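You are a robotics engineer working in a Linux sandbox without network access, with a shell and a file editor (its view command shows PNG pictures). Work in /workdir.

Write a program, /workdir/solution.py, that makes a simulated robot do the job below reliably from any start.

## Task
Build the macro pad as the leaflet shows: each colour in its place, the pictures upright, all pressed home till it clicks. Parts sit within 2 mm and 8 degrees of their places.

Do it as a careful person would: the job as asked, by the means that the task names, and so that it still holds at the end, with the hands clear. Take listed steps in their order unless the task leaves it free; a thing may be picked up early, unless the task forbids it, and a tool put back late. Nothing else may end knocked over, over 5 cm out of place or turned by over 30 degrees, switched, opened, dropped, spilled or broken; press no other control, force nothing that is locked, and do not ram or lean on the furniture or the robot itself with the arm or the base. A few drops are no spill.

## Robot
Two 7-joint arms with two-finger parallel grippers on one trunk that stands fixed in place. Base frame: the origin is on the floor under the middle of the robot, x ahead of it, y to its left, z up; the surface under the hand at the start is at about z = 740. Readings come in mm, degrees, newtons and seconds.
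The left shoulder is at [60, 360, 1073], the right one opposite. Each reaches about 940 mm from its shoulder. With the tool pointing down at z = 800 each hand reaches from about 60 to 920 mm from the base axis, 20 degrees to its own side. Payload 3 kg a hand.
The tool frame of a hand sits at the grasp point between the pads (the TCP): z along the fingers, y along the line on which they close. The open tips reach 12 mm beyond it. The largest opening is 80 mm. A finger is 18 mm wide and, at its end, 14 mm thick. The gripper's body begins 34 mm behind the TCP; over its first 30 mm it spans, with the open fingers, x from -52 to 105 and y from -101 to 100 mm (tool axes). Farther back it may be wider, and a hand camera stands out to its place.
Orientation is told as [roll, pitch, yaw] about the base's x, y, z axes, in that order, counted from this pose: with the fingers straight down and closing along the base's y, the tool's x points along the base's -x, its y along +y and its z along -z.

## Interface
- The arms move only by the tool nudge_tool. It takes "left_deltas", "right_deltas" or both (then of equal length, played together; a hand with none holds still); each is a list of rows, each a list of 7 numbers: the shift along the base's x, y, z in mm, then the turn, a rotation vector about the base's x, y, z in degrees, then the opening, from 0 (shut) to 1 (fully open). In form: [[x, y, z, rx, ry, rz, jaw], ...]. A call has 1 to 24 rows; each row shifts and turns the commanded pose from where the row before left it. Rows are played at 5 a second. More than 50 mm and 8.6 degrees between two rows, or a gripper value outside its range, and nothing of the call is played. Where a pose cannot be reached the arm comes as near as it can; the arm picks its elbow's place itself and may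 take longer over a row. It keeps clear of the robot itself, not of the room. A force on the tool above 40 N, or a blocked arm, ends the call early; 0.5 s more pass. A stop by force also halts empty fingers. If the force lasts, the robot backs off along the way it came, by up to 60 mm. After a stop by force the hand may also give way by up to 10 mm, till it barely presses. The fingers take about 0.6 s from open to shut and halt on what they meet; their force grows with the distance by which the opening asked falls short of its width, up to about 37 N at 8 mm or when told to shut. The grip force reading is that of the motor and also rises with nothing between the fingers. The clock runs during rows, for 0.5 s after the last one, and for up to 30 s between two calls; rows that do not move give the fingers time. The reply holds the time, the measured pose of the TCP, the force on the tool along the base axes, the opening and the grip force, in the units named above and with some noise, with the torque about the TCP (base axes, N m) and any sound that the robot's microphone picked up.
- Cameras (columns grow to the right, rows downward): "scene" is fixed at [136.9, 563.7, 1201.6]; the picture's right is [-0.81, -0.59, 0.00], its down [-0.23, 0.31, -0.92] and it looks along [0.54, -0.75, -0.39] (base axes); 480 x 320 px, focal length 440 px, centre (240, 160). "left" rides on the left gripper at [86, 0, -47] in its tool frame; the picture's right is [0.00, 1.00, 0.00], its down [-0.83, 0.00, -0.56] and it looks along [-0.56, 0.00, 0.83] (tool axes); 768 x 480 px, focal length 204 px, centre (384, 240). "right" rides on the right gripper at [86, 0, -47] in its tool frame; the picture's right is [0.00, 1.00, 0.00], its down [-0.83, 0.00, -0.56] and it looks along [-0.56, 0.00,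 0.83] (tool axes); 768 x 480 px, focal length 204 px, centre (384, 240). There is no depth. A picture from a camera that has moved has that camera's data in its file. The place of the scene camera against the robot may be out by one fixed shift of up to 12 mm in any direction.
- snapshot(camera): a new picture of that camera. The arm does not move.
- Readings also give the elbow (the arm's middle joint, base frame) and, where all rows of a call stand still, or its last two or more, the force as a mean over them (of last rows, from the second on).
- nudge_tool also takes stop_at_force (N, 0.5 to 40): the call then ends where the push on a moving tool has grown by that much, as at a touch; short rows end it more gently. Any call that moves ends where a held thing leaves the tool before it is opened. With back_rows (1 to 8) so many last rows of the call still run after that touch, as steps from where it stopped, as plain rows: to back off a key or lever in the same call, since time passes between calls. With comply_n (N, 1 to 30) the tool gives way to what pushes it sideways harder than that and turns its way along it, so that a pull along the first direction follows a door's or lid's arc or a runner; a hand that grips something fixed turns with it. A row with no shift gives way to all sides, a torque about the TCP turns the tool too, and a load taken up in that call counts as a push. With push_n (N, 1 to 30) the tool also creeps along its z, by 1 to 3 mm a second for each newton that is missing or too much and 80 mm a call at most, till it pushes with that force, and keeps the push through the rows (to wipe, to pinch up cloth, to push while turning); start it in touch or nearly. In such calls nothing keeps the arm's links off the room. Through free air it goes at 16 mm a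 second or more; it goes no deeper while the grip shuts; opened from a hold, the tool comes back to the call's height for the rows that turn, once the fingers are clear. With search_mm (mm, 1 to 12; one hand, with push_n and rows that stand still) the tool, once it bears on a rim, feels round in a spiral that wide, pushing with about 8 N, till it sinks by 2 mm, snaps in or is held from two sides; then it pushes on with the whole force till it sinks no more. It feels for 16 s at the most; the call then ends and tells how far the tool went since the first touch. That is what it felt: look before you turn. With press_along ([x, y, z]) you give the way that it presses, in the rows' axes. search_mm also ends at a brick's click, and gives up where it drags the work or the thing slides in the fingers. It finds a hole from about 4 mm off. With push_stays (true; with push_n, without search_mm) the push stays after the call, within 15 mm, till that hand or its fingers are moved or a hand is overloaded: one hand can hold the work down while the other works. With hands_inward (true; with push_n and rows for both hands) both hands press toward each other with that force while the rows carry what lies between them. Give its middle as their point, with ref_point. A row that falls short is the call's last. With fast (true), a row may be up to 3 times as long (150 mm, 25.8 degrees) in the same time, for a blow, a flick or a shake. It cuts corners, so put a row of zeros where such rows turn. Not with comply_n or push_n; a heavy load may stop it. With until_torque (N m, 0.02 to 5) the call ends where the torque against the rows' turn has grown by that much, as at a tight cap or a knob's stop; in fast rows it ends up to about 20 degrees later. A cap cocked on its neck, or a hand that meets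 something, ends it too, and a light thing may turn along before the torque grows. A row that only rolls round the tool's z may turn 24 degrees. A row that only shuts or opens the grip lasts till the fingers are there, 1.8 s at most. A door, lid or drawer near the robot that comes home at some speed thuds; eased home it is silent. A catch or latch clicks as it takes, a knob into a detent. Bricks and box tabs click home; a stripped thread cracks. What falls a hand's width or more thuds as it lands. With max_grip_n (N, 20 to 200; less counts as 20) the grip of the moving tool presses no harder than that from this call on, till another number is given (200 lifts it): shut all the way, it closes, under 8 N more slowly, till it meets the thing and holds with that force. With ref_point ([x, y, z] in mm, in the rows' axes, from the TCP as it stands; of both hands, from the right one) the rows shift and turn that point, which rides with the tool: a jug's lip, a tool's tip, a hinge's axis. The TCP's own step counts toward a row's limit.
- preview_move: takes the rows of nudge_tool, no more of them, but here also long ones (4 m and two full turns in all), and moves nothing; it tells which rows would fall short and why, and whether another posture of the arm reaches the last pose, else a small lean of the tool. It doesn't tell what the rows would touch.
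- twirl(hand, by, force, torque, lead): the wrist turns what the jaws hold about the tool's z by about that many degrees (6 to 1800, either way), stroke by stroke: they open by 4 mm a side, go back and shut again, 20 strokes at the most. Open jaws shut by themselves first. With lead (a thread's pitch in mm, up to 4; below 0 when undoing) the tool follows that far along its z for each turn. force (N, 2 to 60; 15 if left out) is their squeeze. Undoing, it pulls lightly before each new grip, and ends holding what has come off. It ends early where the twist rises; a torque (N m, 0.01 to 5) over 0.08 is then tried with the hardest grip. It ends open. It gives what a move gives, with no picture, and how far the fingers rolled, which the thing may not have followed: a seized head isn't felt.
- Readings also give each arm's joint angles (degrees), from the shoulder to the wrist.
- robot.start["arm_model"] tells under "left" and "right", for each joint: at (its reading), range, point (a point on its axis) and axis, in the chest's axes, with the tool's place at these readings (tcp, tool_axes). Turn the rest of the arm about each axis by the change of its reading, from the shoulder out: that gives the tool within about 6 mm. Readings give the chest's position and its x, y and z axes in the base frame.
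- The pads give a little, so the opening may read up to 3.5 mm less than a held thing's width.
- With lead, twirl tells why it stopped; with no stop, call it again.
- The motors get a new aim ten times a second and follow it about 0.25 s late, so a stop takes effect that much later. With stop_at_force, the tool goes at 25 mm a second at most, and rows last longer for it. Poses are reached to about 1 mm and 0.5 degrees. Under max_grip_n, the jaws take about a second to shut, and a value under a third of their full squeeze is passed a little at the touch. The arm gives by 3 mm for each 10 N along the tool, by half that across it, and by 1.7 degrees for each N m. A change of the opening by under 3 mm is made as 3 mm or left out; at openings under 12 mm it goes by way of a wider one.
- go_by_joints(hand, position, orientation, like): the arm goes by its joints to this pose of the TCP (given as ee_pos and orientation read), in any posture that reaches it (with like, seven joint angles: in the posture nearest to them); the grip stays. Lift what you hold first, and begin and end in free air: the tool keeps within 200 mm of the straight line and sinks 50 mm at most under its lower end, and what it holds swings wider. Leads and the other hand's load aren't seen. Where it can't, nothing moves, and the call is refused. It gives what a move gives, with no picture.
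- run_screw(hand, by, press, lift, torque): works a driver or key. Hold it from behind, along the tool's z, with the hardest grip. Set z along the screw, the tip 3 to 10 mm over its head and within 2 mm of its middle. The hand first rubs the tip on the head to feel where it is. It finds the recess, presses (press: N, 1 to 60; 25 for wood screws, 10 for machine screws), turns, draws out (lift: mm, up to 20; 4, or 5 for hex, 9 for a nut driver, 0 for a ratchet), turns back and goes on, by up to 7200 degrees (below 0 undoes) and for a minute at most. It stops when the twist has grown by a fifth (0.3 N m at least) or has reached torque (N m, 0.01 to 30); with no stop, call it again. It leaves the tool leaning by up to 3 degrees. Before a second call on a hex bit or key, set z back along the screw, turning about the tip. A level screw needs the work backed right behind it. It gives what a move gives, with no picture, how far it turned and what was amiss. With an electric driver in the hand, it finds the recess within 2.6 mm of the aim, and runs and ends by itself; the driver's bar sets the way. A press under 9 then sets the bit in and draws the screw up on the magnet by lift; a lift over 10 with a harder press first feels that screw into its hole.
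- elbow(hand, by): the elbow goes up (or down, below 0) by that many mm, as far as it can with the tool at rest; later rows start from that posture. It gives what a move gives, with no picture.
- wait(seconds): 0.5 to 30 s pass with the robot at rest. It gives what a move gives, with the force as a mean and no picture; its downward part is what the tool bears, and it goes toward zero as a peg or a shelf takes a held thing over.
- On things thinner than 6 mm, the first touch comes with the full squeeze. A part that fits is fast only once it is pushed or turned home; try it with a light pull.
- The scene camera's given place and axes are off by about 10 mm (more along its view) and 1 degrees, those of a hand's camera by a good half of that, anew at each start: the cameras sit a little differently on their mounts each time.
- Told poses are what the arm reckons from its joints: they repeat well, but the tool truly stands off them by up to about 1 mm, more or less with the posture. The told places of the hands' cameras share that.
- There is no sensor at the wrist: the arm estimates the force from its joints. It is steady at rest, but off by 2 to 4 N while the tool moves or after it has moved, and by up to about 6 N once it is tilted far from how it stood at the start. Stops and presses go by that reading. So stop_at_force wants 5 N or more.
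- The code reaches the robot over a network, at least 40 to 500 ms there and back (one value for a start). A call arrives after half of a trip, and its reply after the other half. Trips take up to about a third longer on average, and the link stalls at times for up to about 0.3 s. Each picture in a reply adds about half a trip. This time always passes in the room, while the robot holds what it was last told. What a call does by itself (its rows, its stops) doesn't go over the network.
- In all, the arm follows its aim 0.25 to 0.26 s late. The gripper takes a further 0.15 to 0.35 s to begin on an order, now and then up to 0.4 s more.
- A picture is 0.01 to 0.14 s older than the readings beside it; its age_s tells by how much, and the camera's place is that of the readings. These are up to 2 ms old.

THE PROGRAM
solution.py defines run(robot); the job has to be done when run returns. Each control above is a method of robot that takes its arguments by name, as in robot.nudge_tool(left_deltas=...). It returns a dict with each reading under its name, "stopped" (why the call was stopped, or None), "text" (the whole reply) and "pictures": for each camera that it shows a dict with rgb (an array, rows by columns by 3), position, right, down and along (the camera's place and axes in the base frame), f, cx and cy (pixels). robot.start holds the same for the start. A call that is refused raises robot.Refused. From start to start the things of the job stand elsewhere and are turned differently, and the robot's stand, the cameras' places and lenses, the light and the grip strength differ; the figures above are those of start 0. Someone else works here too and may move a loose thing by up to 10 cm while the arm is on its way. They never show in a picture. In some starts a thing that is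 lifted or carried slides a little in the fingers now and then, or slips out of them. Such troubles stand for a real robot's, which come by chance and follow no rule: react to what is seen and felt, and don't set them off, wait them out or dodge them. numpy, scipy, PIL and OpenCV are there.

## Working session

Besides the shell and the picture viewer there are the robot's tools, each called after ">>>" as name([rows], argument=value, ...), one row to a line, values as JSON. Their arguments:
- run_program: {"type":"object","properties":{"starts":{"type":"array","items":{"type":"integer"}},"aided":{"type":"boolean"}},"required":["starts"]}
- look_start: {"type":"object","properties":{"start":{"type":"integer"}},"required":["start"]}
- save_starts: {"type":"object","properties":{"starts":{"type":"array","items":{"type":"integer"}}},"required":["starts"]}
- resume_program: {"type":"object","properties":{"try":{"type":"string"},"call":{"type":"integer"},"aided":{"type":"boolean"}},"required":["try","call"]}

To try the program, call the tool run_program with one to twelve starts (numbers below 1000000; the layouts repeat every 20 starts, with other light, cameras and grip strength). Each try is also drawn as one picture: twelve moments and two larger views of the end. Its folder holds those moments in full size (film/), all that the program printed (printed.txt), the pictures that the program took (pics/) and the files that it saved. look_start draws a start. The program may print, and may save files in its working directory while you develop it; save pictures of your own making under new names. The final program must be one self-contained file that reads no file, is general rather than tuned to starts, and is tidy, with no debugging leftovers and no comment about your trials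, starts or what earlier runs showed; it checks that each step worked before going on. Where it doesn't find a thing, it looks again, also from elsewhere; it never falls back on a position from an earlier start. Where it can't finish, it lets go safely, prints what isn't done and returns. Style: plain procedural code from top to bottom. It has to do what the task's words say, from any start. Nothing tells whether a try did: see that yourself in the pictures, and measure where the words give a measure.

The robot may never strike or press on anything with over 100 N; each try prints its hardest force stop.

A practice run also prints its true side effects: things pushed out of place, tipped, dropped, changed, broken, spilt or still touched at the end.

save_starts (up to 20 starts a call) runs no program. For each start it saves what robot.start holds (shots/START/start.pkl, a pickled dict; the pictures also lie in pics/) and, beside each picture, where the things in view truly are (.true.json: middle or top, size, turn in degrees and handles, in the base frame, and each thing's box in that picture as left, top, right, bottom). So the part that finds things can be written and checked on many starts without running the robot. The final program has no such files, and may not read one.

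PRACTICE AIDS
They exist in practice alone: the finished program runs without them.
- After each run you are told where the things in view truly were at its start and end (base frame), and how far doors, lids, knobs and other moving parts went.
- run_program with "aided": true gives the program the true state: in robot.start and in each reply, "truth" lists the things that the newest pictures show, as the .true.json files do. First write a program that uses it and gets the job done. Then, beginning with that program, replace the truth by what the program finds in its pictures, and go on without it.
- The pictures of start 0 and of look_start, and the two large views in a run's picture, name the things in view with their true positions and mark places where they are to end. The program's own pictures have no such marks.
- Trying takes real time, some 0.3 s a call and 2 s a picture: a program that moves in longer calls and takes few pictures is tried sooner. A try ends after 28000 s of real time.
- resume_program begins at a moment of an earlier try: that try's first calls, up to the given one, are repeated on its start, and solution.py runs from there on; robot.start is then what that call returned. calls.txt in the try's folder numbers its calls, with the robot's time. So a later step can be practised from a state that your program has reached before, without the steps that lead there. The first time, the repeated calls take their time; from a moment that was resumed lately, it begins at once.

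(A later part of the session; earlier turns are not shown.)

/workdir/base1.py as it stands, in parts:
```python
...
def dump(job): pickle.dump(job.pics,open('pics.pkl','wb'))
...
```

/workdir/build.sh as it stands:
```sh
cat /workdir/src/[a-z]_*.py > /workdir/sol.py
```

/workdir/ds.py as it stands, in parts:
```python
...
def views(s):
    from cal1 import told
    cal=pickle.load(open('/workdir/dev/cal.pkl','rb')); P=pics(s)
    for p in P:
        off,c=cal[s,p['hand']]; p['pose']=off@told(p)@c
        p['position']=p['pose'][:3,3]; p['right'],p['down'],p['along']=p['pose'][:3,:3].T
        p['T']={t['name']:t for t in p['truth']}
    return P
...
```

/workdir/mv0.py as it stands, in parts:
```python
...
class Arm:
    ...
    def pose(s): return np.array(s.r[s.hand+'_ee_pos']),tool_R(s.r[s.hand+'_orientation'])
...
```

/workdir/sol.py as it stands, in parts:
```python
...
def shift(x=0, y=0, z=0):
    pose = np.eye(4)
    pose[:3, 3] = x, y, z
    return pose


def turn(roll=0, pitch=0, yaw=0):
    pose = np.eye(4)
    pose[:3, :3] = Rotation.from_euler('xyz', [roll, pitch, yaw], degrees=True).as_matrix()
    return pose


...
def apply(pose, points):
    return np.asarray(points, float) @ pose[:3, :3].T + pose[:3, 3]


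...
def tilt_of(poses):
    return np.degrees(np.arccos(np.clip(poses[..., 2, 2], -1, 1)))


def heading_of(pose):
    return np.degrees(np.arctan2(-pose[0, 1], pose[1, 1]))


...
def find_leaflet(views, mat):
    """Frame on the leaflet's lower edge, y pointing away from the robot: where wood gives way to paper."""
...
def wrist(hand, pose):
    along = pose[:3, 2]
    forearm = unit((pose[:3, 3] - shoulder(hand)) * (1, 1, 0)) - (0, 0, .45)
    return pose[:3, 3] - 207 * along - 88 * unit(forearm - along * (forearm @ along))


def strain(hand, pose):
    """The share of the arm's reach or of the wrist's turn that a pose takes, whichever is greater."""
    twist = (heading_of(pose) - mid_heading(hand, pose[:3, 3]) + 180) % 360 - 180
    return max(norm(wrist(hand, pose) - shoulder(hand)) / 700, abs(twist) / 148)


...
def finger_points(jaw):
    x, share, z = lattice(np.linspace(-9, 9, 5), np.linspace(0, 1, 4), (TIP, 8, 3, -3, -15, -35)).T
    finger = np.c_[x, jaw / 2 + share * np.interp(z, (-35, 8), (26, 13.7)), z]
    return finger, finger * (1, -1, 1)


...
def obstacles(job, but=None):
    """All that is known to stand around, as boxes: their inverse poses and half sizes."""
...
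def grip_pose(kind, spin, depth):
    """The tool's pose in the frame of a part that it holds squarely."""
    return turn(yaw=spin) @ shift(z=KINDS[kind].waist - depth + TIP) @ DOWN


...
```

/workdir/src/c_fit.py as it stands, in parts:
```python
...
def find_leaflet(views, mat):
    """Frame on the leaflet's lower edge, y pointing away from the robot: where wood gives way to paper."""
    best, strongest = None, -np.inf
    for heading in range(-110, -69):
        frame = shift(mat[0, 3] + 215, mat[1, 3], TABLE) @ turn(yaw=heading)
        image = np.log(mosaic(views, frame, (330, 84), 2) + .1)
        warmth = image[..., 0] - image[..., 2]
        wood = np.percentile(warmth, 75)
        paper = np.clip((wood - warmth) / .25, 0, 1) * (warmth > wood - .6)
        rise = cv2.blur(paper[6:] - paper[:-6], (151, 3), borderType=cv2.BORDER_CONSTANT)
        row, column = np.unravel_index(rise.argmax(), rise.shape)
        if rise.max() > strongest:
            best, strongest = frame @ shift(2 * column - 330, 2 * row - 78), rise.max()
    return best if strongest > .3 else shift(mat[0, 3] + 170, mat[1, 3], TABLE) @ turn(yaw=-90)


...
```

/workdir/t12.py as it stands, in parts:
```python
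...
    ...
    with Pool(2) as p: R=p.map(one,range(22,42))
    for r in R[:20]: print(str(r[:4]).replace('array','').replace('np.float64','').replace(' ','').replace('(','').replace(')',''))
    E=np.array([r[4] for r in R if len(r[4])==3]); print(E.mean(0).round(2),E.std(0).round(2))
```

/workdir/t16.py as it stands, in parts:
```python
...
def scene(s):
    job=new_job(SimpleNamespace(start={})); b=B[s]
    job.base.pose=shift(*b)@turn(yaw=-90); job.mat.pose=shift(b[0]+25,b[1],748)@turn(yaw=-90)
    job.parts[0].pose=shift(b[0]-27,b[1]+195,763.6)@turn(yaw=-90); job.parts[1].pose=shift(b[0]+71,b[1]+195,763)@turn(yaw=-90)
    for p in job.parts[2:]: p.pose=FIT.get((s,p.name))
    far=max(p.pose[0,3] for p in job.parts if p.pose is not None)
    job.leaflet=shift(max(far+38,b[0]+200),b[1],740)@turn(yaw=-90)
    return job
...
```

```bash
cd /workdir && cat src/e_look.py src/f_plan.py
```

```text
# ---------------------------------------------------------------- looking

def picture(job):
    """A view from the working hand, with the pixels that the hand itself leaves free."""
    shot, eye = job.robot.snapshot(camera=job.hand)['pictures'][job.hand], job.eyes[job.hand]
    told = np.eye(4)
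    told[:3] = np.c_[shot['right'], shot['down'], shot['along'], shot['position']]
    view = SimpleNamespace(told=told, tool=tool(job), pose=eye.offset @ told @ eye.mount, focal=shot['f'],
                           centre=np.array([shot['cx'], shot['cy']]) - .5, image=np.float32(shot['rgb'] / eye.grey),
                           free=np.ones(shot['rgb'].shape[:2], np.float32))
    for points in (*finger_points(round(opening(job))), lattice((-26, 26), (-105, 105), (-30, -50))):
        outline = np.int32(project(view, apply(view.tool, points)))
        cv2.fillConvexPoly(view.free, cv2.convexHull(outline), 0)
    view.free = cv2.erode(view.free, np.ones((21, 21)))
    return view


def view_from(job, pose):
    travel(job, pose, rest=3)
    return picture(job)


def look(job, target, heading, sides=(-40, 40), height=50):
    """Views of a point from sideways shifted places, the hand turned as near to heading as there is room."""
    room = obstacles(job, job.load)
    for off in sorted(range(-160, 181, 20), key=abs):
        for up, (pitch, ahead) in product((0, 25), ((0, 55), (0, 25), (15, 55), (30, 55), (-20, 20))):
            poses = [shift(*target) @ turn(yaw=heading + off) @ shift(ahead, side, height + up)
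                     @ turn(pitch=pitch) @ DOWN for side in sides]
            if all(usable(job, job.hand, pose, job.jaws[job.hand], room, 8) for pose in poses):
                if distance(tool(job), poses[-1]) < distance(tool(job), poses[0]):
                    poses.reverse()
                return [view_from(job, pose) for pose in poses]
    return []


def nearer_hand(job, point):
    return min(SIDE, key=lambda hand: norm(point - shoulder(hand)) - 50 * (hand == job.hand))


def find_base(job):
    """Rough pose of the pad's base from high above, trying further places until it shows."""
    job.base.pose = None
    set_jaw(job, 0)
    for x, y in ((600, 40), (520, 160), (560, -100), (450, 40)):
        view = view_from(job, shift(x, y * SIDE[job.hand], TABLE + 220) @ DOWN)
        pose, fit = spot_flat([view], 'base', (x + 40, 0, TABLE + 20), 330)
        if fit > .55:
            job.base.pose = pose
            return True
    return False


def sight_ring(view, near, half, step, sizes):
    """The pixel at which the base's ring shows, or None."""
    image, _ = top_view(view, shift(*near), (half + 20, half + 20), step)
    best, strongest = None, .5
    for size in sizes:
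        n = int(15 * size / step)
        radius = np.hypot(*np.mgrid[-n:n + 1, -n:n + 1]) * step
        ring = np.float32(np.clip((1.5 * size - abs(radius - 11.65 * size)) / step + .5, 0, 1))
        _, fit, _, corner = cv2.minMaxLoc(cv2.matchTemplate(image[..., 0] - image[..., 2], ring, cv2.TM_CCOEFF_NORMED))
        if fit > strongest:
            best, strongest = project(view, near + (*((np.add(corner, n) * step) - half - 20), 0)), fit
    return best


def calibrate(job):
    """Finds how the working hand's camera really sits, from the ring seen under many turns of the hand."""
    hand, side, eye = job.hand, SIDE[job.hand], job.eyes[job.hand]
    ring, views = apply(job.base.pose, (*KNOB_AT, 0)), []
    for twist, pitch, x, y, z in ((45, -15, 20, 0, 132), (45, 0, 20, 45, 62), (45, 0, 60, -45, 62),
                                  (-45, -20, 0, 0, 77), (-45, 0, 80, -45, 57), (-45, 0, 0, 45, 57),
                                  (-45, 30, 40, 0, 82), (-125, 25, 40, 0, 132), (-125, 0, 80, 45, 57),
                                  (-125, 0, 0, -45, 57)):
        attitude = turn(pitch=pitch, yaw=mid_heading(hand, ring) + side * twist) @ DOWN
        views.append(view_from(job, within_reach(hand, shift(*ring) @ attitude @ shift(-x, -side * y, -z))))
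    levers = np.vstack([np.c_[view.tool[:3, :3], np.eye(3)[:, :2]] for view in views])
    offset = shift(*-lstsq(levers, np.ravel([(view.told - view.tool)[:3, 3] for view in views]), rcond=None)[0][3:])

    def misses(guess, sightings):
        for view in views:
            view.pose = offset @ view.told @ nudged(np.eye(4), guess[:6])
        return np.ravel([(project(view, guess[6:]) - pixel) * norm(view.pose[:3, 3] - ring) / view.focal
                         for view, pixel in sightings])

    guess = np.r_[np.zeros(6), ring]
    for half, step, sizes in ((35, .5, 1.07 ** np.arange(-4, 6)), (1, .1, [1])):
        misses(guess, [])
        sightings = [(view, sight_ring(view, guess[6:], half, step, sizes)) for view in views]
        sightings = [sighting for sighting in sightings if sighting[1] is not None]
        if len(sightings) < 8:
            return False
        guess = least_squares(misses, guess, loss='soft_l1', f_scale=.3, args=(sightings,)).x
    if np.std(misses(guess, sightings)) > .5:
        return False
    eye.offset, eye.mount = offset, nudged(np.eye(4), guess[:6])
    eye.shell = shell_points((inv(views[0].tool) @ views[0].pose)[:3, 3])
    job.base.pose = shift(*(guess[6:] - ring)[:2]) @ job.base.pose
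    around = mosaic(views, job.base.pose @ shift(z=-12), (100, 60), 2)
    eye.grey = eye.grey * np.median(np.vstack([around[:6], around[-6:]]), (0, 1))
    return True


def locate_pad(job, views):
    """Follows the pad, which creeps on the mat, by its uppermost layer; all that is home goes with it."""
    layer = [job.base] + [part for part in job.parts[:2] if part.home]
    pose, strength = fit_flat(layer[-1], views, [layer[-1].pose])
    if strength < .8:
        spotted, other = find_flat(layer[-1], views, layer[-1].pose[:3, 3], 190)
        pose, strength = (spotted, other) if other > 1.1 * strength else (pose, strength)
    if strength < .6:
        return False
    job.base.pose = shift(*pose[:2, 3], TABLE + 20) @ turn(yaw=heading_of(pose))
    for part in job.parts:
        if part.home:
            part.pose = job.base.pose @ part.place
    return True


def recognise(job, views, near):
    """Which loose small part lies near a point: (merit, part, pose), or None."""
    wins = [window(view, near, 38) for view in views]
    loose = [part for part in job.parts[2:] if not part.home]
    shows = {colour: blob_centres(wins, colour, near)[1] for colour in {part.colour for part in loose}}
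    colours = [colour for colour in sorted(shows, key=shows.get)[-3:] if shows[colour] > .15]
    fits = [(part, *fit_part(part, wins, near)) for part in loose if part.colour in colours]
    fits = [(merit, part, pose) for part, pose, merit in fits if merit > 250 and norm(pose[:2, 3] - near[:2]) < 22
            and all(distance(pose, other.pose) > 6 for other in job.parts[2:] if other.home)]
    return max(fits, key=lambda fit: fit[0], default=None)


def survey(job):
    """Looks the whole work area over and finds the parts whose whereabouts are not known."""
    views, middle = [], job.base.pose[:3, 3] + (*rng.uniform(-12, 12, 2), 0) * np.array(job.surveys > 0)
    job.surveys += 1
    for hand in sorted(SIDE, key=lambda hand: hand != job.hand):
        use(job, hand)
        set_jaw(job, 0)
        rows = [(-110, 0), (0, 20), (110, 30)]
        for (dx, pitch), dy in [(row, 75) for row in rows] + [(row, 255) for row in rows[::-1]]:
            lens = shift(middle[0] + dx, middle[1] + SIDE[hand] * dy, TABLE + 185)
            heading = mid_heading(hand, lens[:3, 3]) - 125 * SIDE[hand]
            pose = lens @ turn(pitch=pitch, yaw=heading) @ DOWN @ shift(-86, 0, 47)
            views.append(view_from(job, within_reach(hand, pose)))
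    if job.mat.pose is None:
        pose, _ = find_flat(job.mat, views, (*middle[:2], TABLE + 8), 400)
        job.mat.pose = shift(*pose[:2, 3], TABLE + 8) @ turn(yaw=heading_of(pose))
        job.leaflet = find_leaflet(views, job.mat.pose)
    for part in job.parts[:2]:
        if part.pose is None:
            part.pose, _ = find_flat(part, views, (*job.mat.pose[:2, 3], TABLE + 23), 420)
    identify(job, *find_spots(views, job.mat.pose))


def identify(job, spots, contrast):
    """Takes close looks at the clearest unexplained spots, then at fainter ones while parts are missing."""
    frames, halves = obstacles(job)
    beside = (np.abs(frames[:, :3] @ np.c_[spots + (0, 0, 7), np.ones(len(spots))].T) - halves[:, :, None]).max(1)
    contrast = np.where(beside[1] < 12, 0, np.where(beside[2:].min(0) < 3, contrast / 3, contrast))
    loose = [part for part in job.parts[2:] if not part.home]
    for part in loose:
        if part.pose is not None and norm(spots[:, :2] - part.pose[:2, 3], axis=1).min() > 16:
            part.pose = None
    best = {part.name: np.inf for part in loose if part.pose is not None}
    ranked = np.argsort(-contrast)
    clear = sorted((i for i in ranked if contrast[i] > .22), key=lambda i: -spots[i, 1] * SIDE[job.hand])
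    for i in clear + [i for i in ranked if 0 < contrast[i] <= .22][:10]:
        if i not in clear and all(best.get(part.name, 0) > 330 for part in loose):
            break
        if any(part.pose is not None and norm(part.pose[:2, 3] - spots[i, :2]) < 17 for part in job.parts[2:]):
            continue
        use(job, nearer_hand(job, spots[i]))
        views = look(job, spots[i], 180)
        found = views and recognise(job, views, spots[i])
        if found and found[0] > best.get(found[1].name, 0):
            best[found[1].name], part, part.pose = found
            part.legible = part.symbol != 'flash'


def examine(job, part, heading):
    """Takes a close look at where the part is thought to be and corrects its pose. False if it is not there."""
    before, near = part.pose, part.pose[:3, 3]
    flat = part.kind in FLAT
    views = look(job, near, heading, height=62 if flat else 50)
    if not views or (on_place(job, part) and not flat and not locate_pad(job, views)):
        return False
    if flat:
        part.pose, strength = fit_flat(part, views, [before])
        if strength < 1.1:
            part.pose, strength = find_flat(part, views, near, 190)
        return strength > .85
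    pose, merit = fit_part(part, [window(view, near, 38) for view in views], near)
    if merit < 250 or distance(pose, before) > 3:
        found = recognise(job, views, near)
        if not found or found[1] is not part:
            return False
        pose = found[2]
    if part.symbol == 'flash':
        pose = min(pose, pose @ turn(yaw=180), key=lambda option: angle(option, before))
        part.legible = part.legible and angle(pose, before) < 30 and distance(pose, before) < 8
    part.pose = pose
    return True


def read_flash(job, part):
    """Settles which way up the flash is by the votes of several close views."""
    votes = 0
    for round_, heading in enumerate(heading_of(tool(job)) + np.array([0, 20, -20, 40, -40, 60])):
        views = look(job, part.pose[:3, 3], heading, sides=(-22, 0, 22), height=32)
        votes += sum(flash_vote(view, part.pose) for view in views)
        if round_ and abs(votes) > 4.5:
            break
    part.pose = part.pose @ turn(yaw=180 * (votes < 0))
    part.legible = abs(votes) > 2


# ---------------------------------------------------------------- planning grips

def on_place(job, part):
    """Whether the part sits on its place well enough to be pressed home."""
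    off = inv(job.base.pose @ part.place) @ part.pose
    twist = tilt_of(off) if part.kind == 'knob' else min(angle(off, turn(yaw=a)) for a in KINDS[part.kind].same)
    return norm(off[:2, 3]) < 2 and abs(off[2, 3]) < 3.5 and twist < 9


def grip_pose(kind, spin, depth):
    """The tool's pose in the frame of a part that it holds squarely."""
    return turn(yaw=spin) @ shift(z=KINDS[kind].waist - depth + TIP) @ DOWN


def squared(part, pose):
    """The pose, for the round knob spun so that one pair of grips is level."""
    if part.kind != 'knob' or tilt_of(pose) % 180 < 1:
        return pose
    return pose @ turn(yaw=np.degrees(np.arctan2(pose[2, 1], pose[2, 0])))


def approach(pick):
    """The steepest direction in which the open fingers come off what lies between them."""
    across = pick[:3, 1]
    return unit((0, 0, 1) - across * across[2])


def jaw_for(job, hand, part, pick, room):
    """The widest useful opening with which the hand gets to pick, or None."""
    for play in (10, 7, 4):
        jaw = KINDS[part.kind].width + play
        if all(usable(job, hand, shift(*approach(pick) * back) @ pick, jaw, room, 1.3) for back in (0, 8, 30)):
            return jaw
    return None


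def seatings(job, part):
    """The ways to put the part on its place: those that let go of it lowest, the neighbours allowing."""
    kind, room = KINDS[part.kind], obstacles(job, part)
    for lift in (0, 1.5, 3, 4.5):
        target = job.base.pose @ part.place @ shift(z=kind.proud + lift)
        ways = [SimpleNamespace(hand=hand, spin=spin, depth=depth, lift=lift,
                                pose=target @ grip_pose(part.kind, spin, depth))
                for hand, spin, depth in product(SIDE, kind.spins, kind.depths)]
        ways = [way for way in ways if usable(job, way.hand, way.pose, kind.width + 3, room, .8)]
        if ways:
            return ways
    return []


def plan_direct(job, part, pose, ways):
    """The best square grip on the part, lying at pose, with which it can go straight to its place; or None."""
    kind, room = KINDS[part.kind], obstacles(job, part)
    resting = kind.rests[:2] if part.kind == 'switch' else (0,)
    if part.kind not in FLAT and not any(abs(tilt_of(pose) - tilt) < 1 for tilt in resting):
        return None
    options = []
    for way, same in product(ways, kind.same):
        pick = pose @ grip_pose(part.kind, way.spin + same, way.depth)
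        twist = abs(angles(way.hand, pick) - angles(way.hand, way.pose))[2]
        effort = sum(max(strain(way.hand, at) - .9, 0) for at in (pick, way.pose))
        if abs(pick[2, 1]) < .2 or part.kind in FLAT:
            options.append((-way.depth + 20 * effort + twist / 90 + 1.5 * (way.hand != job.hand), pick, way))
    plans = []
    for cost, pick, way in sorted(options, key=lambda option: option[0]):
        if plans and cost > plans[0].cost:
            break
        jaw = jaw_for(job, way.hand, part, pick, room)
        if jaw:
            plans.append(SimpleNamespace(hand=way.hand, pick=pick, jaw=jaw, held=inv(pick) @ pose, way=way,
                                         cost=cost + (kind.width + 10 - jaw) / 3))
            plans.sort(key=lambda plan: plan.cost)
    return plans[0] if plans else None


def free_patch(job, part):
    """A bare place on the table in front of the mat, between the two arms."""
    others = [other.pose[:2, 3] for other in job.parts if other is not part and other.pose is not None]
    places = lattice(job.mat.pose[0, 3] - (175, 205), range(-160, 161, 20))
    return min(places, key=lambda at: abs(at[1]) - at[0] - 10 * min([90] + [norm(at - xy) for xy in others]))


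def on_table(part, pose, patch):
    lowest = (part.shape.corners @ pose[2, :3]).min()
    return shift(*np.r_[patch, TABLE - lowest] - pose[:3, 3]) @ pose


def toppled(part, pose):
    """The pose turned to the nearest tilt at which the part lies still."""
    tilt = tilt_of(pose)
    rest = min(KINDS[part.kind].rests, key=lambda option: abs(option - tilt))
    return nudged(pose, np.r_[0, 0, 0, unit(np.cross((0, 0, 1), pose[:3, 2])) * (rest - tilt)])


def set_downs(job, hand, part, held, pitch):
    """Tool poses that put the held part on the free patch, each with the pose in which it will come to rest."""
    room, patch, found = obstacles(job, part), free_patch(job, part), []
    for heading in range(0, 360, 20):
        lying = on_table(part, turn(pitch=pitch, yaw=heading) @ DOWN @ held, patch)
        poses = (shift(z=drop) @ lying @ inv(held) for drop in (.3, 1.5, 2.7))
        pose = next((at for at in poses if usable(job, hand, at, KINDS[part.kind].width + 8, room, 1.3)), None)
        if pose is not None:
            found.append((pose, on_table(part, toppled(part, lying), patch)))
    return sorted(found, key=lambda option: strain(hand, option[0]) + option[0][2, 3] / 10)


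def plan_aside(job, part):
    """A grip from which the part can be set down on the free patch as nearly upright as can be; or None."""
    kind, room, pose = KINDS[part.kind], obstacles(job, part), squared(part, part.pose)
    pitches, options = np.arange(-30, 49, 3), []
    turned = np.array([turn(pitch=pitch) @ DOWN for pitch in pitches])
    waist = shift(*apply(pose, (0, 0, kind.waist)))
    for spin in kind.spins:
        across = (pose @ turn(yaw=spin))[:3, 1]
        slope, heading = np.degrees([np.arcsin(across[2]), np.arctan2(-across[0], across[1])])
        depths = [depth for depth in kind.depths if depth >= 0 or tilt_of(pose) < 45]
        for attitude, pitch, depth in [(*a, d) for a in zip(turned, pitches) for d in depths] * (abs(slope) < 36):
            exact, pick = (waist @ turn(roll=roll, yaw=heading) @ attitude @ shift(z=depth - TIP)
                           for roll in (slope, np.clip(slope, -20, 20)))
            held = inv(exact) @ pose
            misses = np.abs(tilt_of(turned @ held)[:, None] - kind.rests)
            costs = 10 * misses.argmin(1) + .25 * misses.min(1) + .03 * np.abs(pitches)
            for hand, k in product(SIDE, np.argsort(costs)[:12]):
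                cost = costs[k] + .03 * abs(pitch) + .1 * abs(slope) - .6 * depth + (hand != job.hand)
                options.append((cost, hand, (spin, pitch, depth), pick, held, pitches[k]))
    jaws, barred = {}, set()
    for _, hand, grip, pick, held, pitch in sorted(options, key=lambda option: option[0]):
        if (hand, grip) not in jaws:
            jaws[hand, grip] = jaw_for(job, hand, part, pick, room)
        key = hand, pitch, round((turn(pitch=pitch) @ DOWN @ held)[2, 3]), round(tilt_of(turn(pitch=pitch) @ DOWN @ held))
        if jaws[hand, grip] and key not in barred:
            if set_downs(job, hand, part, held, pitch):
                return SimpleNamespace(hand=hand, pick=pick, jaw=jaws[hand, grip], held=held, way=None, pitch=pitch)
            barred.add(key)
    return None


def plan_for(job, part):
    direct = plan_direct(job, part, part.pose, seatings(job, part))
    return direct or (None if part.kind in FLAT else plan_aside(job, part))
```

```bash
cd /workdir && cat src/g_work.py; cat t16.py; cat lib0.py; cat ds.py
```

```text
# ---------------------------------------------------------------- handling the parts

def holding(job):
    return job.load is not None and opening(job) > KINDS[job.load.kind].width - 5


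def let_go(job, play):
    set_jaw(job, round(opening(job) + play))
    job.load = None


def take(job, part, plan):
    """Grips and lifts the part. Returns its pose in the tool's frame, or None."""
    above, near = (shift(*approach(plan.pick) * back) @ plan.pick for back in (30, 8))
    job.jaws[job.hand] = plan.jaw
    travel(job, above)
    if not settle(job, above):
        return None
    if (move(job, near, step=4, stop_at_force=8) and settle(job, near)
            and move(job, plan.pick, step=2, rest=2, stop_at_force=8)):
        error = (inv(tool(job)) @ plan.pick)[:3, 3]
        set_jaw(job, 0)
        if -4 < opening(job) - KINDS[part.kind].width < 1.5:
            job.load = part
            rise(job, 40)
            return shift(*error * (1, 0, 1)) @ plan.held if holding(job) else None
        set_jaw(job, plan.jaw)
    move(job, above, step=6)
    return None


def in_hand(part, views, held):
    """Where the part shows between the fingers, given that it can only slide and turn along the pads."""
    stage = shift(z=2 * TABLE)
    seed = stage @ held
    views = [SimpleNamespace(**{**vars(view), 'pose': stage @ inv(view.tool) @ view.pose}) for view in views]
    radius = norm(part.shape.corners, axis=1).max()
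    wins = [window(view, seed[:3, 3], radius + 20) for view in views]
    spread = np.array([1, 0, 1, 0, 3, 0])
    seeds = nudged(seed, rng.normal(size=(16, 6)) * spread * 2)
    for blur, keep in ((1, 16), (.4, 8), (0, 3)):
        seeds, _ = climb(part.shape, layers_for(part, wins, blur), seeds[:keep], spread * (blur + .25), 8, 24)
    return inv(stage) @ seeds[0]


def set_aside(job, part, held, pitch):
    """Puts the held part on the free patch, if possible turned so that it can go straight to its place."""
    ways = seatings(job, part)
    options = set_downs(job, job.hand, part, held, pitch) or set_downs(job, job.hand, part, held, 0)
    plans = [plan_direct(job, part, lying, ways) for _, lying in options]
    for k in np.argsort([plan.cost if plan else 99 for plan in plans], kind='stable'):
        pose, lying = options[k]
        travel(job, shift(z=30) @ pose)
        if not holding(job) or settle(job, shift(z=30) @ pose):
            break
    if not options or not holding(job):
        return
    move(job, shift(z=6) @ pose, step=4, stop_at_force=7) and move(job, pose, step=1.5, stop_at_force=7)
    if holding(job):
        let_go(job, 8)
        part.pose = lying
    rise(job)


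def put_in_place(job, part, plan, held):
    """Lowers the held part onto its place and lets go if it sinks as it should."""
    kind, way = KINDS[part.kind], plan.way
    target = job.base.pose @ part.place @ shift(z=kind.proud + way.lift)
    goal = target @ grip_pose(part.kind, way.spin, way.depth) @ plan.held @ inv(held)
    travel(job, shift(z=30) @ goal)
    move(job, shift(z=15) @ goal, step=4, stop_at_force=7)
    if not (holding(job) and settle(job, shift(z=15) @ goal)):
        return
    job.clicked = False
    move(job, shift(z=-.7) @ goal, step=1.5, rest=2, stop_at_force=7)
    if holding(job) and tool(job)[2, 3] < goal[2, 3] + 2:
        let_go(job, 4)
        part.pose = job.base.pose @ part.place
    rise(job, 35)


def handle(job, part, plan):
    """Carries out a plan; the part ends on its place, on the free patch, or where it was."""
    flat = part.kind in FLAT
    if flat and not locate_pad(job, look(job, job.base.pose[:3, 3], heading_of(plan.way.pose), height=62)):
        return
    held = take(job, part, plan)
    if held is not None and plan.way:
        target = (job.base.pose @ part.place)[:3, 3]
        views = [picture(job)] if flat else look(job, target, heading_of(plan.way.pose))
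        if holding(job) and views and (flat or locate_pad(job, views)):
            seen = in_hand(part, views, held)
            put_in_place(job, part, plan, held)
    if holding(job) and flat:
        travel(job, shift(z=30) @ plan.pick)
        move(job, plan.pick, step=2, stop_at_force=7)
        let_go(job, 8)
        rise(job)
    elif holding(job):
        set_aside(job, part, held, 0 if plan.way else plan.pitch)
    if job.load is not None and not holding(job):
        job.load, part.pose = None, None


def press(job, part):
    """Presses the part with the shut finger tips until it clicks."""
    top = apply(job.base.pose @ part.place, (0, 0, KINDS[part.kind].top + TIP))
    goal = shift(*top) @ turn(yaw=heading_of(tool(job))) @ DOWN
    # Under load the arm gives way upward and away from its shoulder, so the push leans against both.
    push = (.45 * unit((shoulder(job.hand) - top) * (1, 1, 0)) - (0, 0, 1)) * .3
    set_jaw(job, 0)
    travel(job, shift(z=25) @ goal)
    move(job, shift(z=6) @ goal, step=4, stop_at_force=8)
    if settle(job, shift(z=6) @ goal) and move(job, goal, step=1.5, stop_at_force=15):
        for force in (20, 6, 6):
            move(job, shift(*push * force) @ tool(job), step=1, rest=2)
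            if job.clicked:
                break
    move(job, shift(z=20) @ goal, step=2)
    rise(job, 20)
    return job.clicked


def make_room(job, part):
    """Sets the nearest loose neighbour of a hemmed-in part aside."""
    others = [other for other in job.parts[2:] if other is not part and not other.home and other.pose is not None]
    for other in sorted(others, key=lambda other: distance(other.pose, part.pose))[:2]:
        plan = distance(other.pose, part.pose) < 70 and plan_aside(job, other)
        if plan:
            use(job, plan.hand)
            if not examine(job, other, heading_of(plan.pick)):
                other.pose = None
            elif plan := plan_aside(job, other):
                use(job, plan.hand)
                handle(job, other, plan)
            return


def install(job, part):
    """Looks and acts in turn until the part has clicked home. False if that does not come about."""
    job.clicked = False
    for _ in range(14):
        if part.pose is None:
            survey(job)
            continue
        plan = None if on_place(job, part) else plan_for(job, part)
        use(job, plan.hand if plan else job.hand if on_place(job, part) else nearer_hand(job, part.pose[:3, 3]))
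        if not examine(job, part, heading_of(plan.pick if plan else tool(job))):
            part.pose = None
        elif on_place(job, part):
            if press(job, part):
                part.home, part.pose = True, job.base.pose @ part.place
                return True
        elif not part.legible and tilt_of(part.pose) < 1:
            read_flash(job, part)
        elif plan := plan_for(job, part):
            use(job, plan.hand)
            handle(job, part, plan)
        else:
            make_room(job, part)
        if job.load is not None:
            return False
    return False


def prepare(job):
    """Calibrates both hand cameras and finds the kit."""
    park(job)
    for hand in ('right', 'left'):
        use(job, hand)
        if not any(((job.base.pose is not None and not again) or find_base(job)) and calibrate(job)
                   for again in range(3)):
            return False
    survey(job)
    return True


def new_job(robot):
    eyes = {hand: SimpleNamespace(offset=np.eye(4), mount=np.eye(4), grey=np.full(3, 128.),
                                  shell=shell_points((86, 0, -47))) for hand in SIDE}
    return SimpleNamespace(robot=robot, reply=robot.start, hand='left', jaws={hand: 0 for hand in SIDE}, eyes=eyes,
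                           load=None, clicked=False, unreached=[], surveys=0, leaflet=None,
                           mat=new_thing('mat', 'mat'), base=new_thing('base', 'base'), parts=list_parts())


def run(robot):
    job = new_job(robot)
    if prepare(job):
        for part in job.parts:
            if not install(job, part):
                break
    park(job)
    left = [part.name for part in job.parts if not part.home]
    print('Not done: ' + ', '.join(left) if left else 'The macro pad is built; every part has clicked home.')
from t12 import *
R={r[0]:r for r in pickle.load(open('dev/res.pkl','rb'))}; C=pickle.load(open('dev/cases.pkl','rb'))
FIT={(C[i][0],C[i][1]):R[i][1] for i in R}; del C
B={s:[t for t in ds.pics(s)[0]['truth'] if t['name']=='macro pad base'][0]['centre'] for s in range(22,42)}
def scene(s):
    job=new_job(SimpleNamespace(start={})); b=B[s]
    job.base.pose=shift(*b)@turn(yaw=-90); job.mat.pose=shift(b[0]+25,b[1],748)@turn(yaw=-90)
    job.parts[0].pose=shift(b[0]-27,b[1]+195,763.6)@turn(yaw=-90); job.parts[1].pose=shift(b[0]+71,b[1]+195,763)@turn(yaw=-90)
    for p in job.parts[2:]: p.pose=FIT.get((s,p.name))
    far=max(p.pose[0,3] for p in job.parts if p.pose is not None)
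    job.leaflet=shift(max(far+38,b[0]+200),b[1],740)@turn(yaw=-90)
    return job
def one(s):
    job=scene(s); out=[]; t0=time.time(); n=0
    for p in job.parts:
        if p.pose is None: p.home=True; p.pose=job.base.pose@p.place; continue
        o=f'{p.name[:3]}{p.kind[0]}{tilt_of(p.pose):.0f}'
        for k in range(5):
            plan=plan_for(job,p); n+=1
            if plan is None: o+=' NONE'; break
            job.hand=plan.hand
            if plan.way: o+=f' {plan.hand[0]}d{plan.way.depth}'+(f'L{plan.way.lift}' if plan.way.lift else '')+(f'j{plan.jaw-KINDS[p.kind].width}' if plan.jaw-KINDS[p.kind].width<10 else ''); break
            ways=seatings(job,p); opts=set_downs(job,job.hand,p,plan.held,plan.pitch); pl=[plan_direct(job,p,l,ways) for _,l in opts]
            pose,p.pose=opts[np.argsort([q.cost if q else 99 for q in pl],kind='stable')[0]]
            o+=f' {plan.hand[0]}({angles(plan.hand,plan.pick)[1]:.0f},{plan.pitch})>{tilt_of(pose@plan.held):.0f}'
        if k or 'NONE' in o or 'j' in o or (s==22 and 'L' in o): out.append(o)
        p.home=True; p.pose=job.base.pose@p.place
    return f'{s} {time.time()-t0:.0f}s '+' | '.join(out)
if __name__=='__main__':
    from multiprocessing import Pool
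    with Pool(2) as p:
        for r in p.imap(one,range(22,42)): print(r,flush=True)
import numpy as np, json, pickle
from scipy.spatial.transform import Rotation as Rot
R0=np.diag([-1.,1,-1])
def tool_R(rpy): return Rot.from_euler('xyz',rpy,degrees=True).as_matrix()@R0
def ray(pic,u,v):
    d=np.array(pic['along'])+np.array(pic['right'])*(u-pic['cx'])/pic['f']+np.array(pic['down'])*(v-pic['cy'])/pic['f']
    return np.array(pic['position']),d
def on_z(pic,u,v,z):
    o,d=ray(pic,u,v); return o+d*(z-o[2])/d[2]
def proj(pic,P):
    q=np.array(P,float)-np.array(pic['position']); z=q@np.array(pic['along'])
    return np.stack([pic['cx']+pic['f']*(q@np.array(pic['right']))/z,pic['cy']+pic['f']*(q@np.array(pic['down']))/z],-1)
def tri(obs):
    A=np.zeros((3,3));b=np.zeros(3)
    for pic,u,v in obs:
        o,d=ray(pic,u,v); d=d/np.linalg.norm(d); M=np.eye(3)-np.outer(d,d); A+=M;b+=M@o
    return np.linalg.solve(A,b)
import cv2
def load(run): 
    import glob
    return pickle.load(open(glob.glob(f'/workdir/runs/{run:03d}_*/pics.pkl')[0],'rb'))
def crop(pic,P,half=14,size=380):
    """virtual camera looking straight at P, upright"""
    o=np.array(pic['position']); a=np.array(P,float)-o; D=np.linalg.norm(a); a/=D
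    r=np.cross(a,[0,0,1]) if abs(a[2])<.97 else -np.array(pic['right'])
    r=r-a*(r@a); r/=np.linalg.norm(r); d=np.cross(a,r)
    g=(np.arange(size)-size/2+.5)*2*half/size
    Q=np.array(P,float)+g[None,:,None]*r+g[:,None,None]*d
    uv=(proj(pic,Q)-.5).astype(np.float32)
    return cv2.remap(pic['rgb'],uv[...,0],uv[...,1],cv2.INTER_CUBIC)
def sheet(ims,n,name='/tmp/a.png'):
    ims=list(ims)
    while len(ims)%n: ims.append(np.zeros_like(ims[0]))
    cv2.imwrite(name,np.vstack([np.hstack(ims[i:i+n]) for i in range(0,len(ims),n)])[...,::-1])
def ortho(pic,c,z,hx,hy,s=6):
    """top view: right=-y, down=-x"""
    ys=c[1]+hy-(np.arange(int(2*hy*s))+.5)/s; xs=c[0]+hx-(np.arange(int(2*hx*s))+.5)/s
    Q=np.stack(np.broadcast_arrays(xs[:,None],ys[None,:],z),-1)
    uv=(proj(pic,Q)-.5).astype(np.float32)
    return cv2.remap(pic['rgb'],uv[...,0],uv[...,1],cv2.INTER_CUBIC)
import pickle,glob,numpy as np
RUN={s:glob.glob(f'/workdir/runs/01[23]_start{s}')[0] for s in range(22,42)}
def pics(s): return pickle.load(open(RUN[s]+'/pics.pkl','rb'))
import cv2
from base1 import shift,turn,hand_pose
def views(s):
    from cal1 import told
    cal=pickle.load(open('/workdir/dev/cal.pkl','rb')); P=pics(s)
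    for p in P:
        off,c=cal[s,p['hand']]; p['pose']=off@told(p)@c
        p['position']=p['pose'][:3,3]; p['right'],p['down'],p['along']=p['pose'][:3,:3].T
        p['T']={t['name']:t for t in p['truth']}
    return P
def face(p,T,hx,hy,s):
    from lib0 import proj
    gx=(np.arange(int(2*hx*s))+.5)/s-hx; gy=hy-(np.arange(int(2*hy*s))+.5)/s
    Q=T[:3,3]+gx[None,:,None]*T[:3,0]+gy[:,None,None]*T[:3,1]
    uv=(proj(p,Q)-.5).astype(np.float32); im=cv2.remap(p['rgb'],uv,None,cv2.INTER_CUBIC).astype(np.float32)
    ok=(uv[...,0]>2)&(uv[...,0]<765)&(uv[...,1]>2)&(uv[...,1]<300)&((Q-p['position'])@p['along']>10)
    return im,ok
```

```bash
cd /workdir && python3 - <<'E'
p='src/f_plan.py'; s=open(p).read()
s=s.replace("""        depths = [depth for depth in kind.depths if depth >= 0 or tilt_of(pose) < 45]
        for attitude, pitch, depth in [(*a, d) for a in zip(turned, pitches) for d in depths] * (abs(slope) < 36):
""","""        if abs(slope) > 36:
            continue
        depths = [depth for depth in kind.depths if depth >= 0 or tilt_of(pose) < 45]
        for (attitude, pitch), depth in product(zip(turned, pitches), depths):
""")
open(p,'w').write(s)
p='src/c_fit.py'; s=open(p).read()
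s=s.replace("(330, 84), 2)","(400, 84), 2)").replace("(151, 3), borderType","(211, 3), borderType").replace("2 * column - 330","2 * column - 400")
open(p,'w').write(s)
E
sh build.sh && timeout 570 python3 t16.py 2>&1 | tail -30; cat t12.py | head -30
```

```text
22 4s blus74 r(39,-30)>5 rd2.3 | purs0 r(-6,-6)>0 rd2.3 | yels0 NONE | whis0 rd0L4.5 | pinc0 r(0,0)>0 r(0,0)>0 r(0,0)>0 r(0,0)>0 r(0,0)>0 | volk85 l(-9,-9)>85 l(-21,48)>16 rd4
23 7s reds98 r(-27,39)>32 ld2.3 | orac0 r(-21,-21)>0 rd1 | redc0 r(0,0)>0 rd1 | teac0 rd-3j4 | pinc0 r(0,0)>0 r(0,0)>0 r(0,0)>0 r(0,0)>0 r(0,0)>0 | volk0 NONE
24 7s yels140 r(3,-27)>110 r(-21,45)>32 rd2.3 | orac0 NONE | blac0 r(18,18)>0 rd1 | teac0 r(-0,0)>0 rd1 | pinc0 r(0,0)>0 r(0,0)>0 r(0,0)>0 r(0,0)>0 r(0,0)>0
25 3s purs98 r(-18,48)>32 rd2.3 | teac0 r(0,0)>0 rd1 | pinc0 r(0,0)>0 r(0,0)>0 r(0,0)>0 r(0,0)>0 r(0,0)>0
26 8s yels98 r(0,-24)>74 r(-24,48)>2 rd2.3 | orac0 r(0,0)>0 rd1 | redc0 NONE | blac0 r(0,0)>0 rd1 | pinc0 r(0,0)>0 r(0,0)>0 r(0,0)>0 r(0,0)>0 r(0,0)>0 | volk0 r(-6,-6)>0 rd4
27 5s whic180 r(39,-30)>111 r(3,-18)>91 r(-24,42)>26 rd1 | blac0 NONE | pinc0 r(0,0)>0 r(0,0)>0 r(0,0)>0 r(0,0)>0 r(0,0)>0
28 5s blus98 l(-18,48)>32 ld2.3 | blac0 r(-18,-18)>0 rd1 | pinc0 r(21,21)>0 r(0,0)>0 r(0,0)>0 r(0,0)>0 r(0,0)>0
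29 4s redc38 r(3,-24)>1 rd1 | blac42 r(39,-3)>1 rd1 | teac33 r(15,-15)>0 rd1 | pinc19 r(-3,12)>1 r(0,0)>0 r(0,0)>0 r(0,0)>0 r(0,0)>0
30 4s purs0 r(-3,-3)>0 rd2.3 | whis31 r(-6,24)>1 rd0L4.5 | redc0 r(18,18)>0 rd1 | blac0 rd1j7 | pinc0 r(0,0)>0 r(0,0)>0 r(0,0)>0 r(0,0)>0 r(0,0)>0
31 3s reds98 l(-18,48)>32 ld2.3 | redc0 l(0,0)>0 ld1 | pinc0 l(0,0)>0 l(0,0)>0 l(0,0)>0 l(0,0)>0 l(0,0)>0
32 8s reds124 l(-27,48)>49 ld2.3 | gres0 r(-12,-12)>0 ld1 | purs0 r(15,15)>0 rd2.3 | yels98 l(27,48)>77 l(-24,48)>2 ld2.3 | orac42 l(33,-9)>0 ld1 | blac0 NONE | teac0 l(0,0)>0 ld1 | pinc0 l(0,0)>0 l(0,0)>0 l(0,0)>0 l(0,0)>0 l(0,0)>0 | volk0 l(18,18)>0 ld4
33 5s purs0 r(-18,-18)>0 rd2.3 | teac38 r(-12,24)>0 rd1 | pinc0 r(0,0)>0 r(0,0)>0 r(0,0)>0 r(0,0)>0 r(0,0)>0 | volk0 r(-15,-15)>0 rd4
34 4s blac0 NONE | pinc0 r(0,0)>0 r(0,0)>0 r(0,0)>0 r(0,0)>0 r(0,0)>0
35 6s reds74 l(-27,48)>1 ld2.3 | blus98 NONE | teac0 NONE | pinc0 NONE
36 6s orac28 l(-6,21)>1 ld1 | whic44 l(27,-18)>1 ld1 | blac0 ld0j4 | teac0 r(0,0)>0 rd1 | pinc0 r(0,0)>0 r(0,0)>0 r(0,0)>0 r(0,0)>0 r(0,0)>0 | volk85 l(0,0)>85 l(48,-30)>7 ld4
37 5s gres140 l(-15,48)>77 l(42,-30)>2 ld1 | purs0 l(-15,-15)>0 ld2.3 | whic0 r(-18,-18)>0 rd1 | teac0 NONE | pinc0 r(0,0)>0 r(0,0)>0 r(0,0)>0 r(0,0)>0 r(0,0)>0
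38 5s orac0 NONE | redc22 r(-6,12)>1 rd1 | blac19 r(15,-3)>0 rd1 | pinc0 l(0,0)>0 l(0,0)>0 l(0,0)>0 l(0,0)>0 l(0,0)>0
39 6s whic0 NONE | blac28 r(0,24)>1 rd1 | teac0 rd-1.5j4 | pinc0 r(0,0)>0 r(0,0)>0 r(0,0)>0 r(0,0)>0 r(0,0)>0 | volk85 r(0,0)>85 r(48,-30)>7 rd4
40 4s gres98 l(-27,39)>32 ld1 | purs0 r(-3,-3)>0 rd2.3 | yels0 r(-12,-12)>0 rd2.3 | whis140 NONE | pinc28 l(-3,18)>1 l(0,0)>0 l(0,0)>0 l(0,0)>0 l(0,0)>0
41 7s purs98 NONE | redc28 NONE | whic0 r(24,24)>0 rd1 | blac0 rd0j4 | pinc0 r(-0,0)>0 r(0,0)>0 r(0,0)>0 r(0,0)>0 r(0,0)>0 | volk0 NONE
import os,time
os.environ['OMP_NUM_THREADS']='1';os.environ['OPENBLAS_NUM_THREADS']='1'
import pickle,ds
from sol import *
import sol
cv2.setNumThreads(1); np.set_printoptions(suppress=True,linewidth=200)
W=pickle.load(open('dev/white.pkl','rb'))
def told(p):
    T=np.eye(4); T[:3,:3]=np.c_[p['right'],p['down'],p['along']]; T[:3,3]=p['position']; return T
def mk(p,s,raw=False):
    free=np.ones((480,768),np.float32); free[400:]=0; free[275:,180:590]=0
    return SimpleNamespace(pose=told(p),focal=p['f'],centre=np.array([p['cx']-.5,p['cy']-.5]),image=np.float32(p['rgb']/(128 if raw else W[s,p['hand']])),free=free)
def err(T,t,dz=0): return np.r_[T[:3,3]-t['centre']-(0,0,dz),(heading_of(T)-t['yaw']+180)%360-180].round(1)
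def one(s):
    fits=[]; old=sol.match_from_above
    def spy(*a): r=old(*a); fits.append(round(r[1],2)); return r
    sol.match_from_above=spy
    t0=time.time(); raw=ds.pics(s)[0]; P=ds.views(s); Tr=P[0]['T']; b=Tr['macro pad base']; o=[]
    T=spot_flat([mk(raw,s,True)],'base',(640,0,760),330); o.append(err(T,b) if T is not None else None)
    V=[mk(p,s) for p in P if p['tag']=='survey']; E=[]
    M=spot_flat(V,'mat',(*b['centre'][:2],748),380); M,q=fit_flat(new_thing('m','mat'),V,M,(1,1,0,0,0,.3)); o.append((err(M,b,-12),round(q,2)))
    for k,n,z in(('base','macro pad base',760),('board','circuit board',763.6),('plate','switch plate',763)):
        t=[p['T'][n] for p in P if n in p['T']][-1]
        T=spot_flat(V,k,(*M[:2,3],z),400)
        if T is None: o.append(None); continue
        U=[mk(p,s) for p in P if p['tag']==n][-3:-1]
        F,q=fit_flat(new_thing(n,k),U,T); e=err(F,t,z-t['centre'][2]); E.append(e)
        _,q2=fit_flat(new_thing(n,k),U,T@shift(20,12)@turn(yaw=15))
        o.append((e,round(q,2),round(q2,2)))
    sol.match_from_above=old
```

```bash
cd /workdir && cat > t17.py <<'E'
from t16 import *
def upto(s,name):
    job=scene(s)
    for p in job.parts:
        if p.name.startswith(name): return job,p
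        p.home=True; p.pose=job.base.pose@p.place
def who(job,hand,pose,jaw,part):
    room=obstacles(job,part); names=['table']+(['leaf'] if job.leaflet is not None else [])
    for t in [job.mat,job.base]+job.parts:
        if t.pose is not None and t is not part: names+=[t.name]*len(t.shape.boxes)
    pts=apply(pose,np.vstack([*finger_points(jaw),job.eyes[hand].shell])); pts=np.vstack([pts,wrist(hand,pose)-(0,0,68)])
    f,h=room; local=f[:,:3]@np.c_[pts,np.ones(len(pts))].T; d=(np.abs(local)-h[:,:,None]).max(1); i,j=np.unravel_index(d.argmin(),d.shape)
    return names[i],j,round(d.min(),1),round(strain(hand,pose),2)
if __name__=='__main__':
    job,p=upto(22,'pink'); k=KINDS['cap']
    for lift in (0,4.5):
      for spin in (0,90):
        for d in k.depths: print(lift,spin,d,who(job,'right',job.base.pose@p.place@shift(z=k.proud+lift)@grip_pose('cap',spin,d),21,p))
    for s,n in ((22,'yellow s'),(23,'volume'),(24,'orange'),(26,'red m'),(27,'black'),(32,'black'),(34,'black'),(35,'blue'),(35,'teal'),(37,'teal'),(38,'orange'),(39,'white b'),(40,'white s'),(41,'purple'),(41,'red m'),(41,'volume')):
        job,p=upto(s,n); k=KINDS[p.kind]
        print(s,n,p.pose[:3,3].round(),(p.pose-job.base.pose)[:2,3].round(),round(heading_of(p.pose)),round(tilt_of(p.pose)),[who(job,'right' if p.pose[1,3]<0 else 'left',p.pose@grip_pose(p.kind,a,1),k.width+4,p) for a in (0,90,180,270)])
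E
python3 t17.py | sed 's/np.float64//g; s/np.int64//g'
```

```text
0 0 4 ('teal camera keycap', (43), (-3.1), (1.09))
0 0 2.5 ('teal camera keycap', (43), (-3.1), (1.09))
0 0 1 ('teal camera keycap', (42), (-3.1), (1.09))
0 0 0 ('teal camera keycap', (42), (-3.1), (1.09))
0 0 -1.5 ('teal camera keycap', (42), (-3.1), (1.09))
0 0 -3 ('teal camera keycap', (42), (-3.1), (1.09))
0 90 4 ('red microphone keycap', (43), (-3.1), (0.84))
0 90 2.5 ('red microphone keycap', (43), (-3.1), (0.84))
0 90 1 ('red microphone keycap', (42), (-3.1), (0.84))
0 90 0 ('red microphone keycap', (42), (-3.1), (0.84))
0 90 -1.5 ('red microphone keycap', (42), (-3.1), (0.84))
0 90 -3 ('red microphone keycap', (42), (-3.1), (0.84))
4.5 0 4 ('teal camera keycap', (42), (-3.1), (1.09))
4.5 0 2.5 ('teal camera keycap', (42), (-3.1), (1.09))
4.5 0 1 ('teal camera keycap', (42), (-3.1), (1.09))
4.5 0 0 ('teal camera keycap', (42), (-2.3), (1.09))
4.5 0 -1.5 ('teal camera keycap', (42), (-0.8), (1.09))
4.5 0 -3 ('teal camera keycap', (18), (0.7), (1.09))
4.5 90 4 ('red microphone keycap', (42), (-3.1), (0.84))
4.5 90 2.5 ('red microphone keycap', (42), (-3.1), (0.84))
4.5 90 1 ('red microphone keycap', (42), (-3.1), (0.84))
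4.5 90 0 ('red microphone keycap', (42), (-2.3), (0.84))
4.5 90 -1.5 ('red microphone keycap', (42), (-0.8), (0.84))
4.5 90 -3 ('red microphone keycap', (18), (0.7), (0.84))
22 yellow s [834. -36. 749.] [154.  44.] 45 0 [('leaf', (240), (-12.0), (1.08)), ('leaf', (300), (-11.6), (1.08)), ('leaf', (328), (-12.0), (1.08)), ('leaf', (268), (-11.6), (1.08))]
23 volume [826. -99. 748.] [ 146. -119.] -7 0 [('mat', (234), (1.2), (1.04)), ('leaf', (240), (-22.3), (1.04)), ('leaf', (393), (-24.8), (1.04)), ('leaf', (328), (-22.3), (1.08))]
24 orange [ 476. -112.  745.] [-104. -132.] 136 0 [('mat', (235), (-2.1), (0.59)), ('mat', (91), (-2.1), (1.02)), ('mat', (19), (-2.1), (0.81)), ('mat', (163), (-2.1), (0.59))]
26 red m [528.  59. 746.] [-102.   89.] -42 0 [('mat', (18), (-2.2), (0.69)), ('mat', (138), (-2.2), (0.85)), ('mat', (234), (-2.2), (0.97)), ('mat', (114), (-2.2), (0.69))]
27 black [484. -83. 745.] [-96.  -3.] -81 0 [('mat', (103), (-2.3), (1.07)), ('mat', (138), (-1.4), (0.62)), ('mat', (127), (-2.3), (0.62)), ('mat', (114), (-1.4), (0.75))]
32 black [ 581. -184.  745.] [ -99. -254.] 122 0 [('mat', (223), (-2.6), (0.68)), ('mat', (91), (-2.6), (1.0)), ('mat', (7), (-2.6), (0.82)), ('mat', (163), (-2.6), (0.68))]
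34 black [481.  48. 745.] [-99.  28.] 125 0 [('mat', (163), (-2.1), (1.04)), ('mat', (103), (-2.1), (0.64)), ('mat', (91), (-2.1), (0.64)), ('mat', (127), (-2.1), (0.78))]
35 blue [524.  79. 755.] [-56.  59.] -31 98 [('table', (466), (-105.6), (1.16)), ('table', (472), (-105.6), (1.16)), ('table', (404), (-113.0), (1.16)), ('table', (460), (-105.6), (1.16))]
35 teal [483.  21. 745.] [-97.   1.] -171 0 [('mat', (115), (-1.1), (0.67)), ('red microphone keycap', (326), (-2.3), (0.67)), ('mat', (139), (-1.1), (0.67)), ('red microphone keycap', (242), (-2.3), (1.2))]
37 teal [ 780. -195.  745.] [ 150. -265.] 127 0 [('leaf', (270), (-9.0), (0.94)), ('leaf', (402), (-15.2), (1.08)), ('leaf', (298), (-9.0), (0.94)), ('mat', (91), (-2.9), (0.94))]
38 orange [ 694. -229.  753.] [  64. -249.] -82 0 [('mat', (115), (-1.8), (0.94)), ('mat', (103), (-1.8), (0.81)), ('mat', (139), (-1.8), (0.81)), ('mat', (127), (-1.8), (0.89))]
39 white b [ 477. -127.  745.] [-103. -147.] -39 0 [('mat', (19), (-2.4), (0.76)), ('mat', (133), (-2.4), (0.58)), ('mat', (235), (-2.4), (0.58)), ('mat', (109), (-2.4), (1.06))]
40 white s [ 527. -301.  747.] [-103. -271.] -86 140 [('table', (477), (-211.6), (0.93)), ('table', (477), (-211.6), (0.9)), ('table', (477), (-211.6), (0.9)), ('table', (477), (-211.6), (0.9))]
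41 purple [ 751. -191.  755.] [  71. -211.] 28 98 [('table', (466), (-105.3), (1.38)), ('table', (472), (-105.3), (1.38)), ('table', (404), (-112.6), (1.38)), ('table', (460), (-105.3), (1.38))]
41 red m [ 822. -226.  750.] [ 142. -246.] 51 28 [('leaf', (468), (-24.3), (1.14)), ('leaf', (300), (-27.2), (1.14)), ('leaf', (402), (-31.6), (1.19)), ('leaf', (268), (-27.2), (1.14))]
41 volume [826. -80. 748.] [ 146. -100.] 4 0 [('mat', (114), (1.0), (1.05)), ('leaf', (300), (-21.8), (1.05)), ('leaf', (402), (-24.4), (1.05)), ('leaf', (268), (-21.8), (1.05))]
```

```bash
cd /workdir && cat > t18.py <<'E'
from t12 import *
def one(s):
    P=ds.views(s); Tr={}
    for p in P: Tr.update(p['T'])
    b=Tr['macro pad base']; L=Tr.get('macro pad leaflet')
    V=[mk(p,s) for p in P if p['tag']=='survey']
    mat=shift(b['centre'][0]+25,b['centre'][1],748)@turn(yaw=-90)
    F=find_leaflet(V,mat)
    return s,b['centre'],L,F
if __name__=='__main__':
    from multiprocessing import Pool
    R={}
    with Pool(2) as p:
        for s,b,L,F in p.imap(one,range(22,42)):
            R[s]=F; print(s,b,L['centre'],L['size'],L['yaw'],'|',F[:2,3].round(),round(heading_of(F)),(inv(F)@[*L['centre'],1]).round()[:3])
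    pickle.dump(R,open('dev/leaf.pkl','wb'))
E
python3 t18.py
```

```text
Traceback (most recent call last):
  File "/workdir/t18.py", line 15, in <module>
    R[s]=F; print(s,b,L['centre'],L['size'],L['yaw'],'|',F[:2,3].round(),round(heading_of(F)),(inv(F)@[*L['centre'],1]).round()[:3])
                      ~^^^^^^^^^^
TypeError: 'NoneType' object is not subscriptable
```

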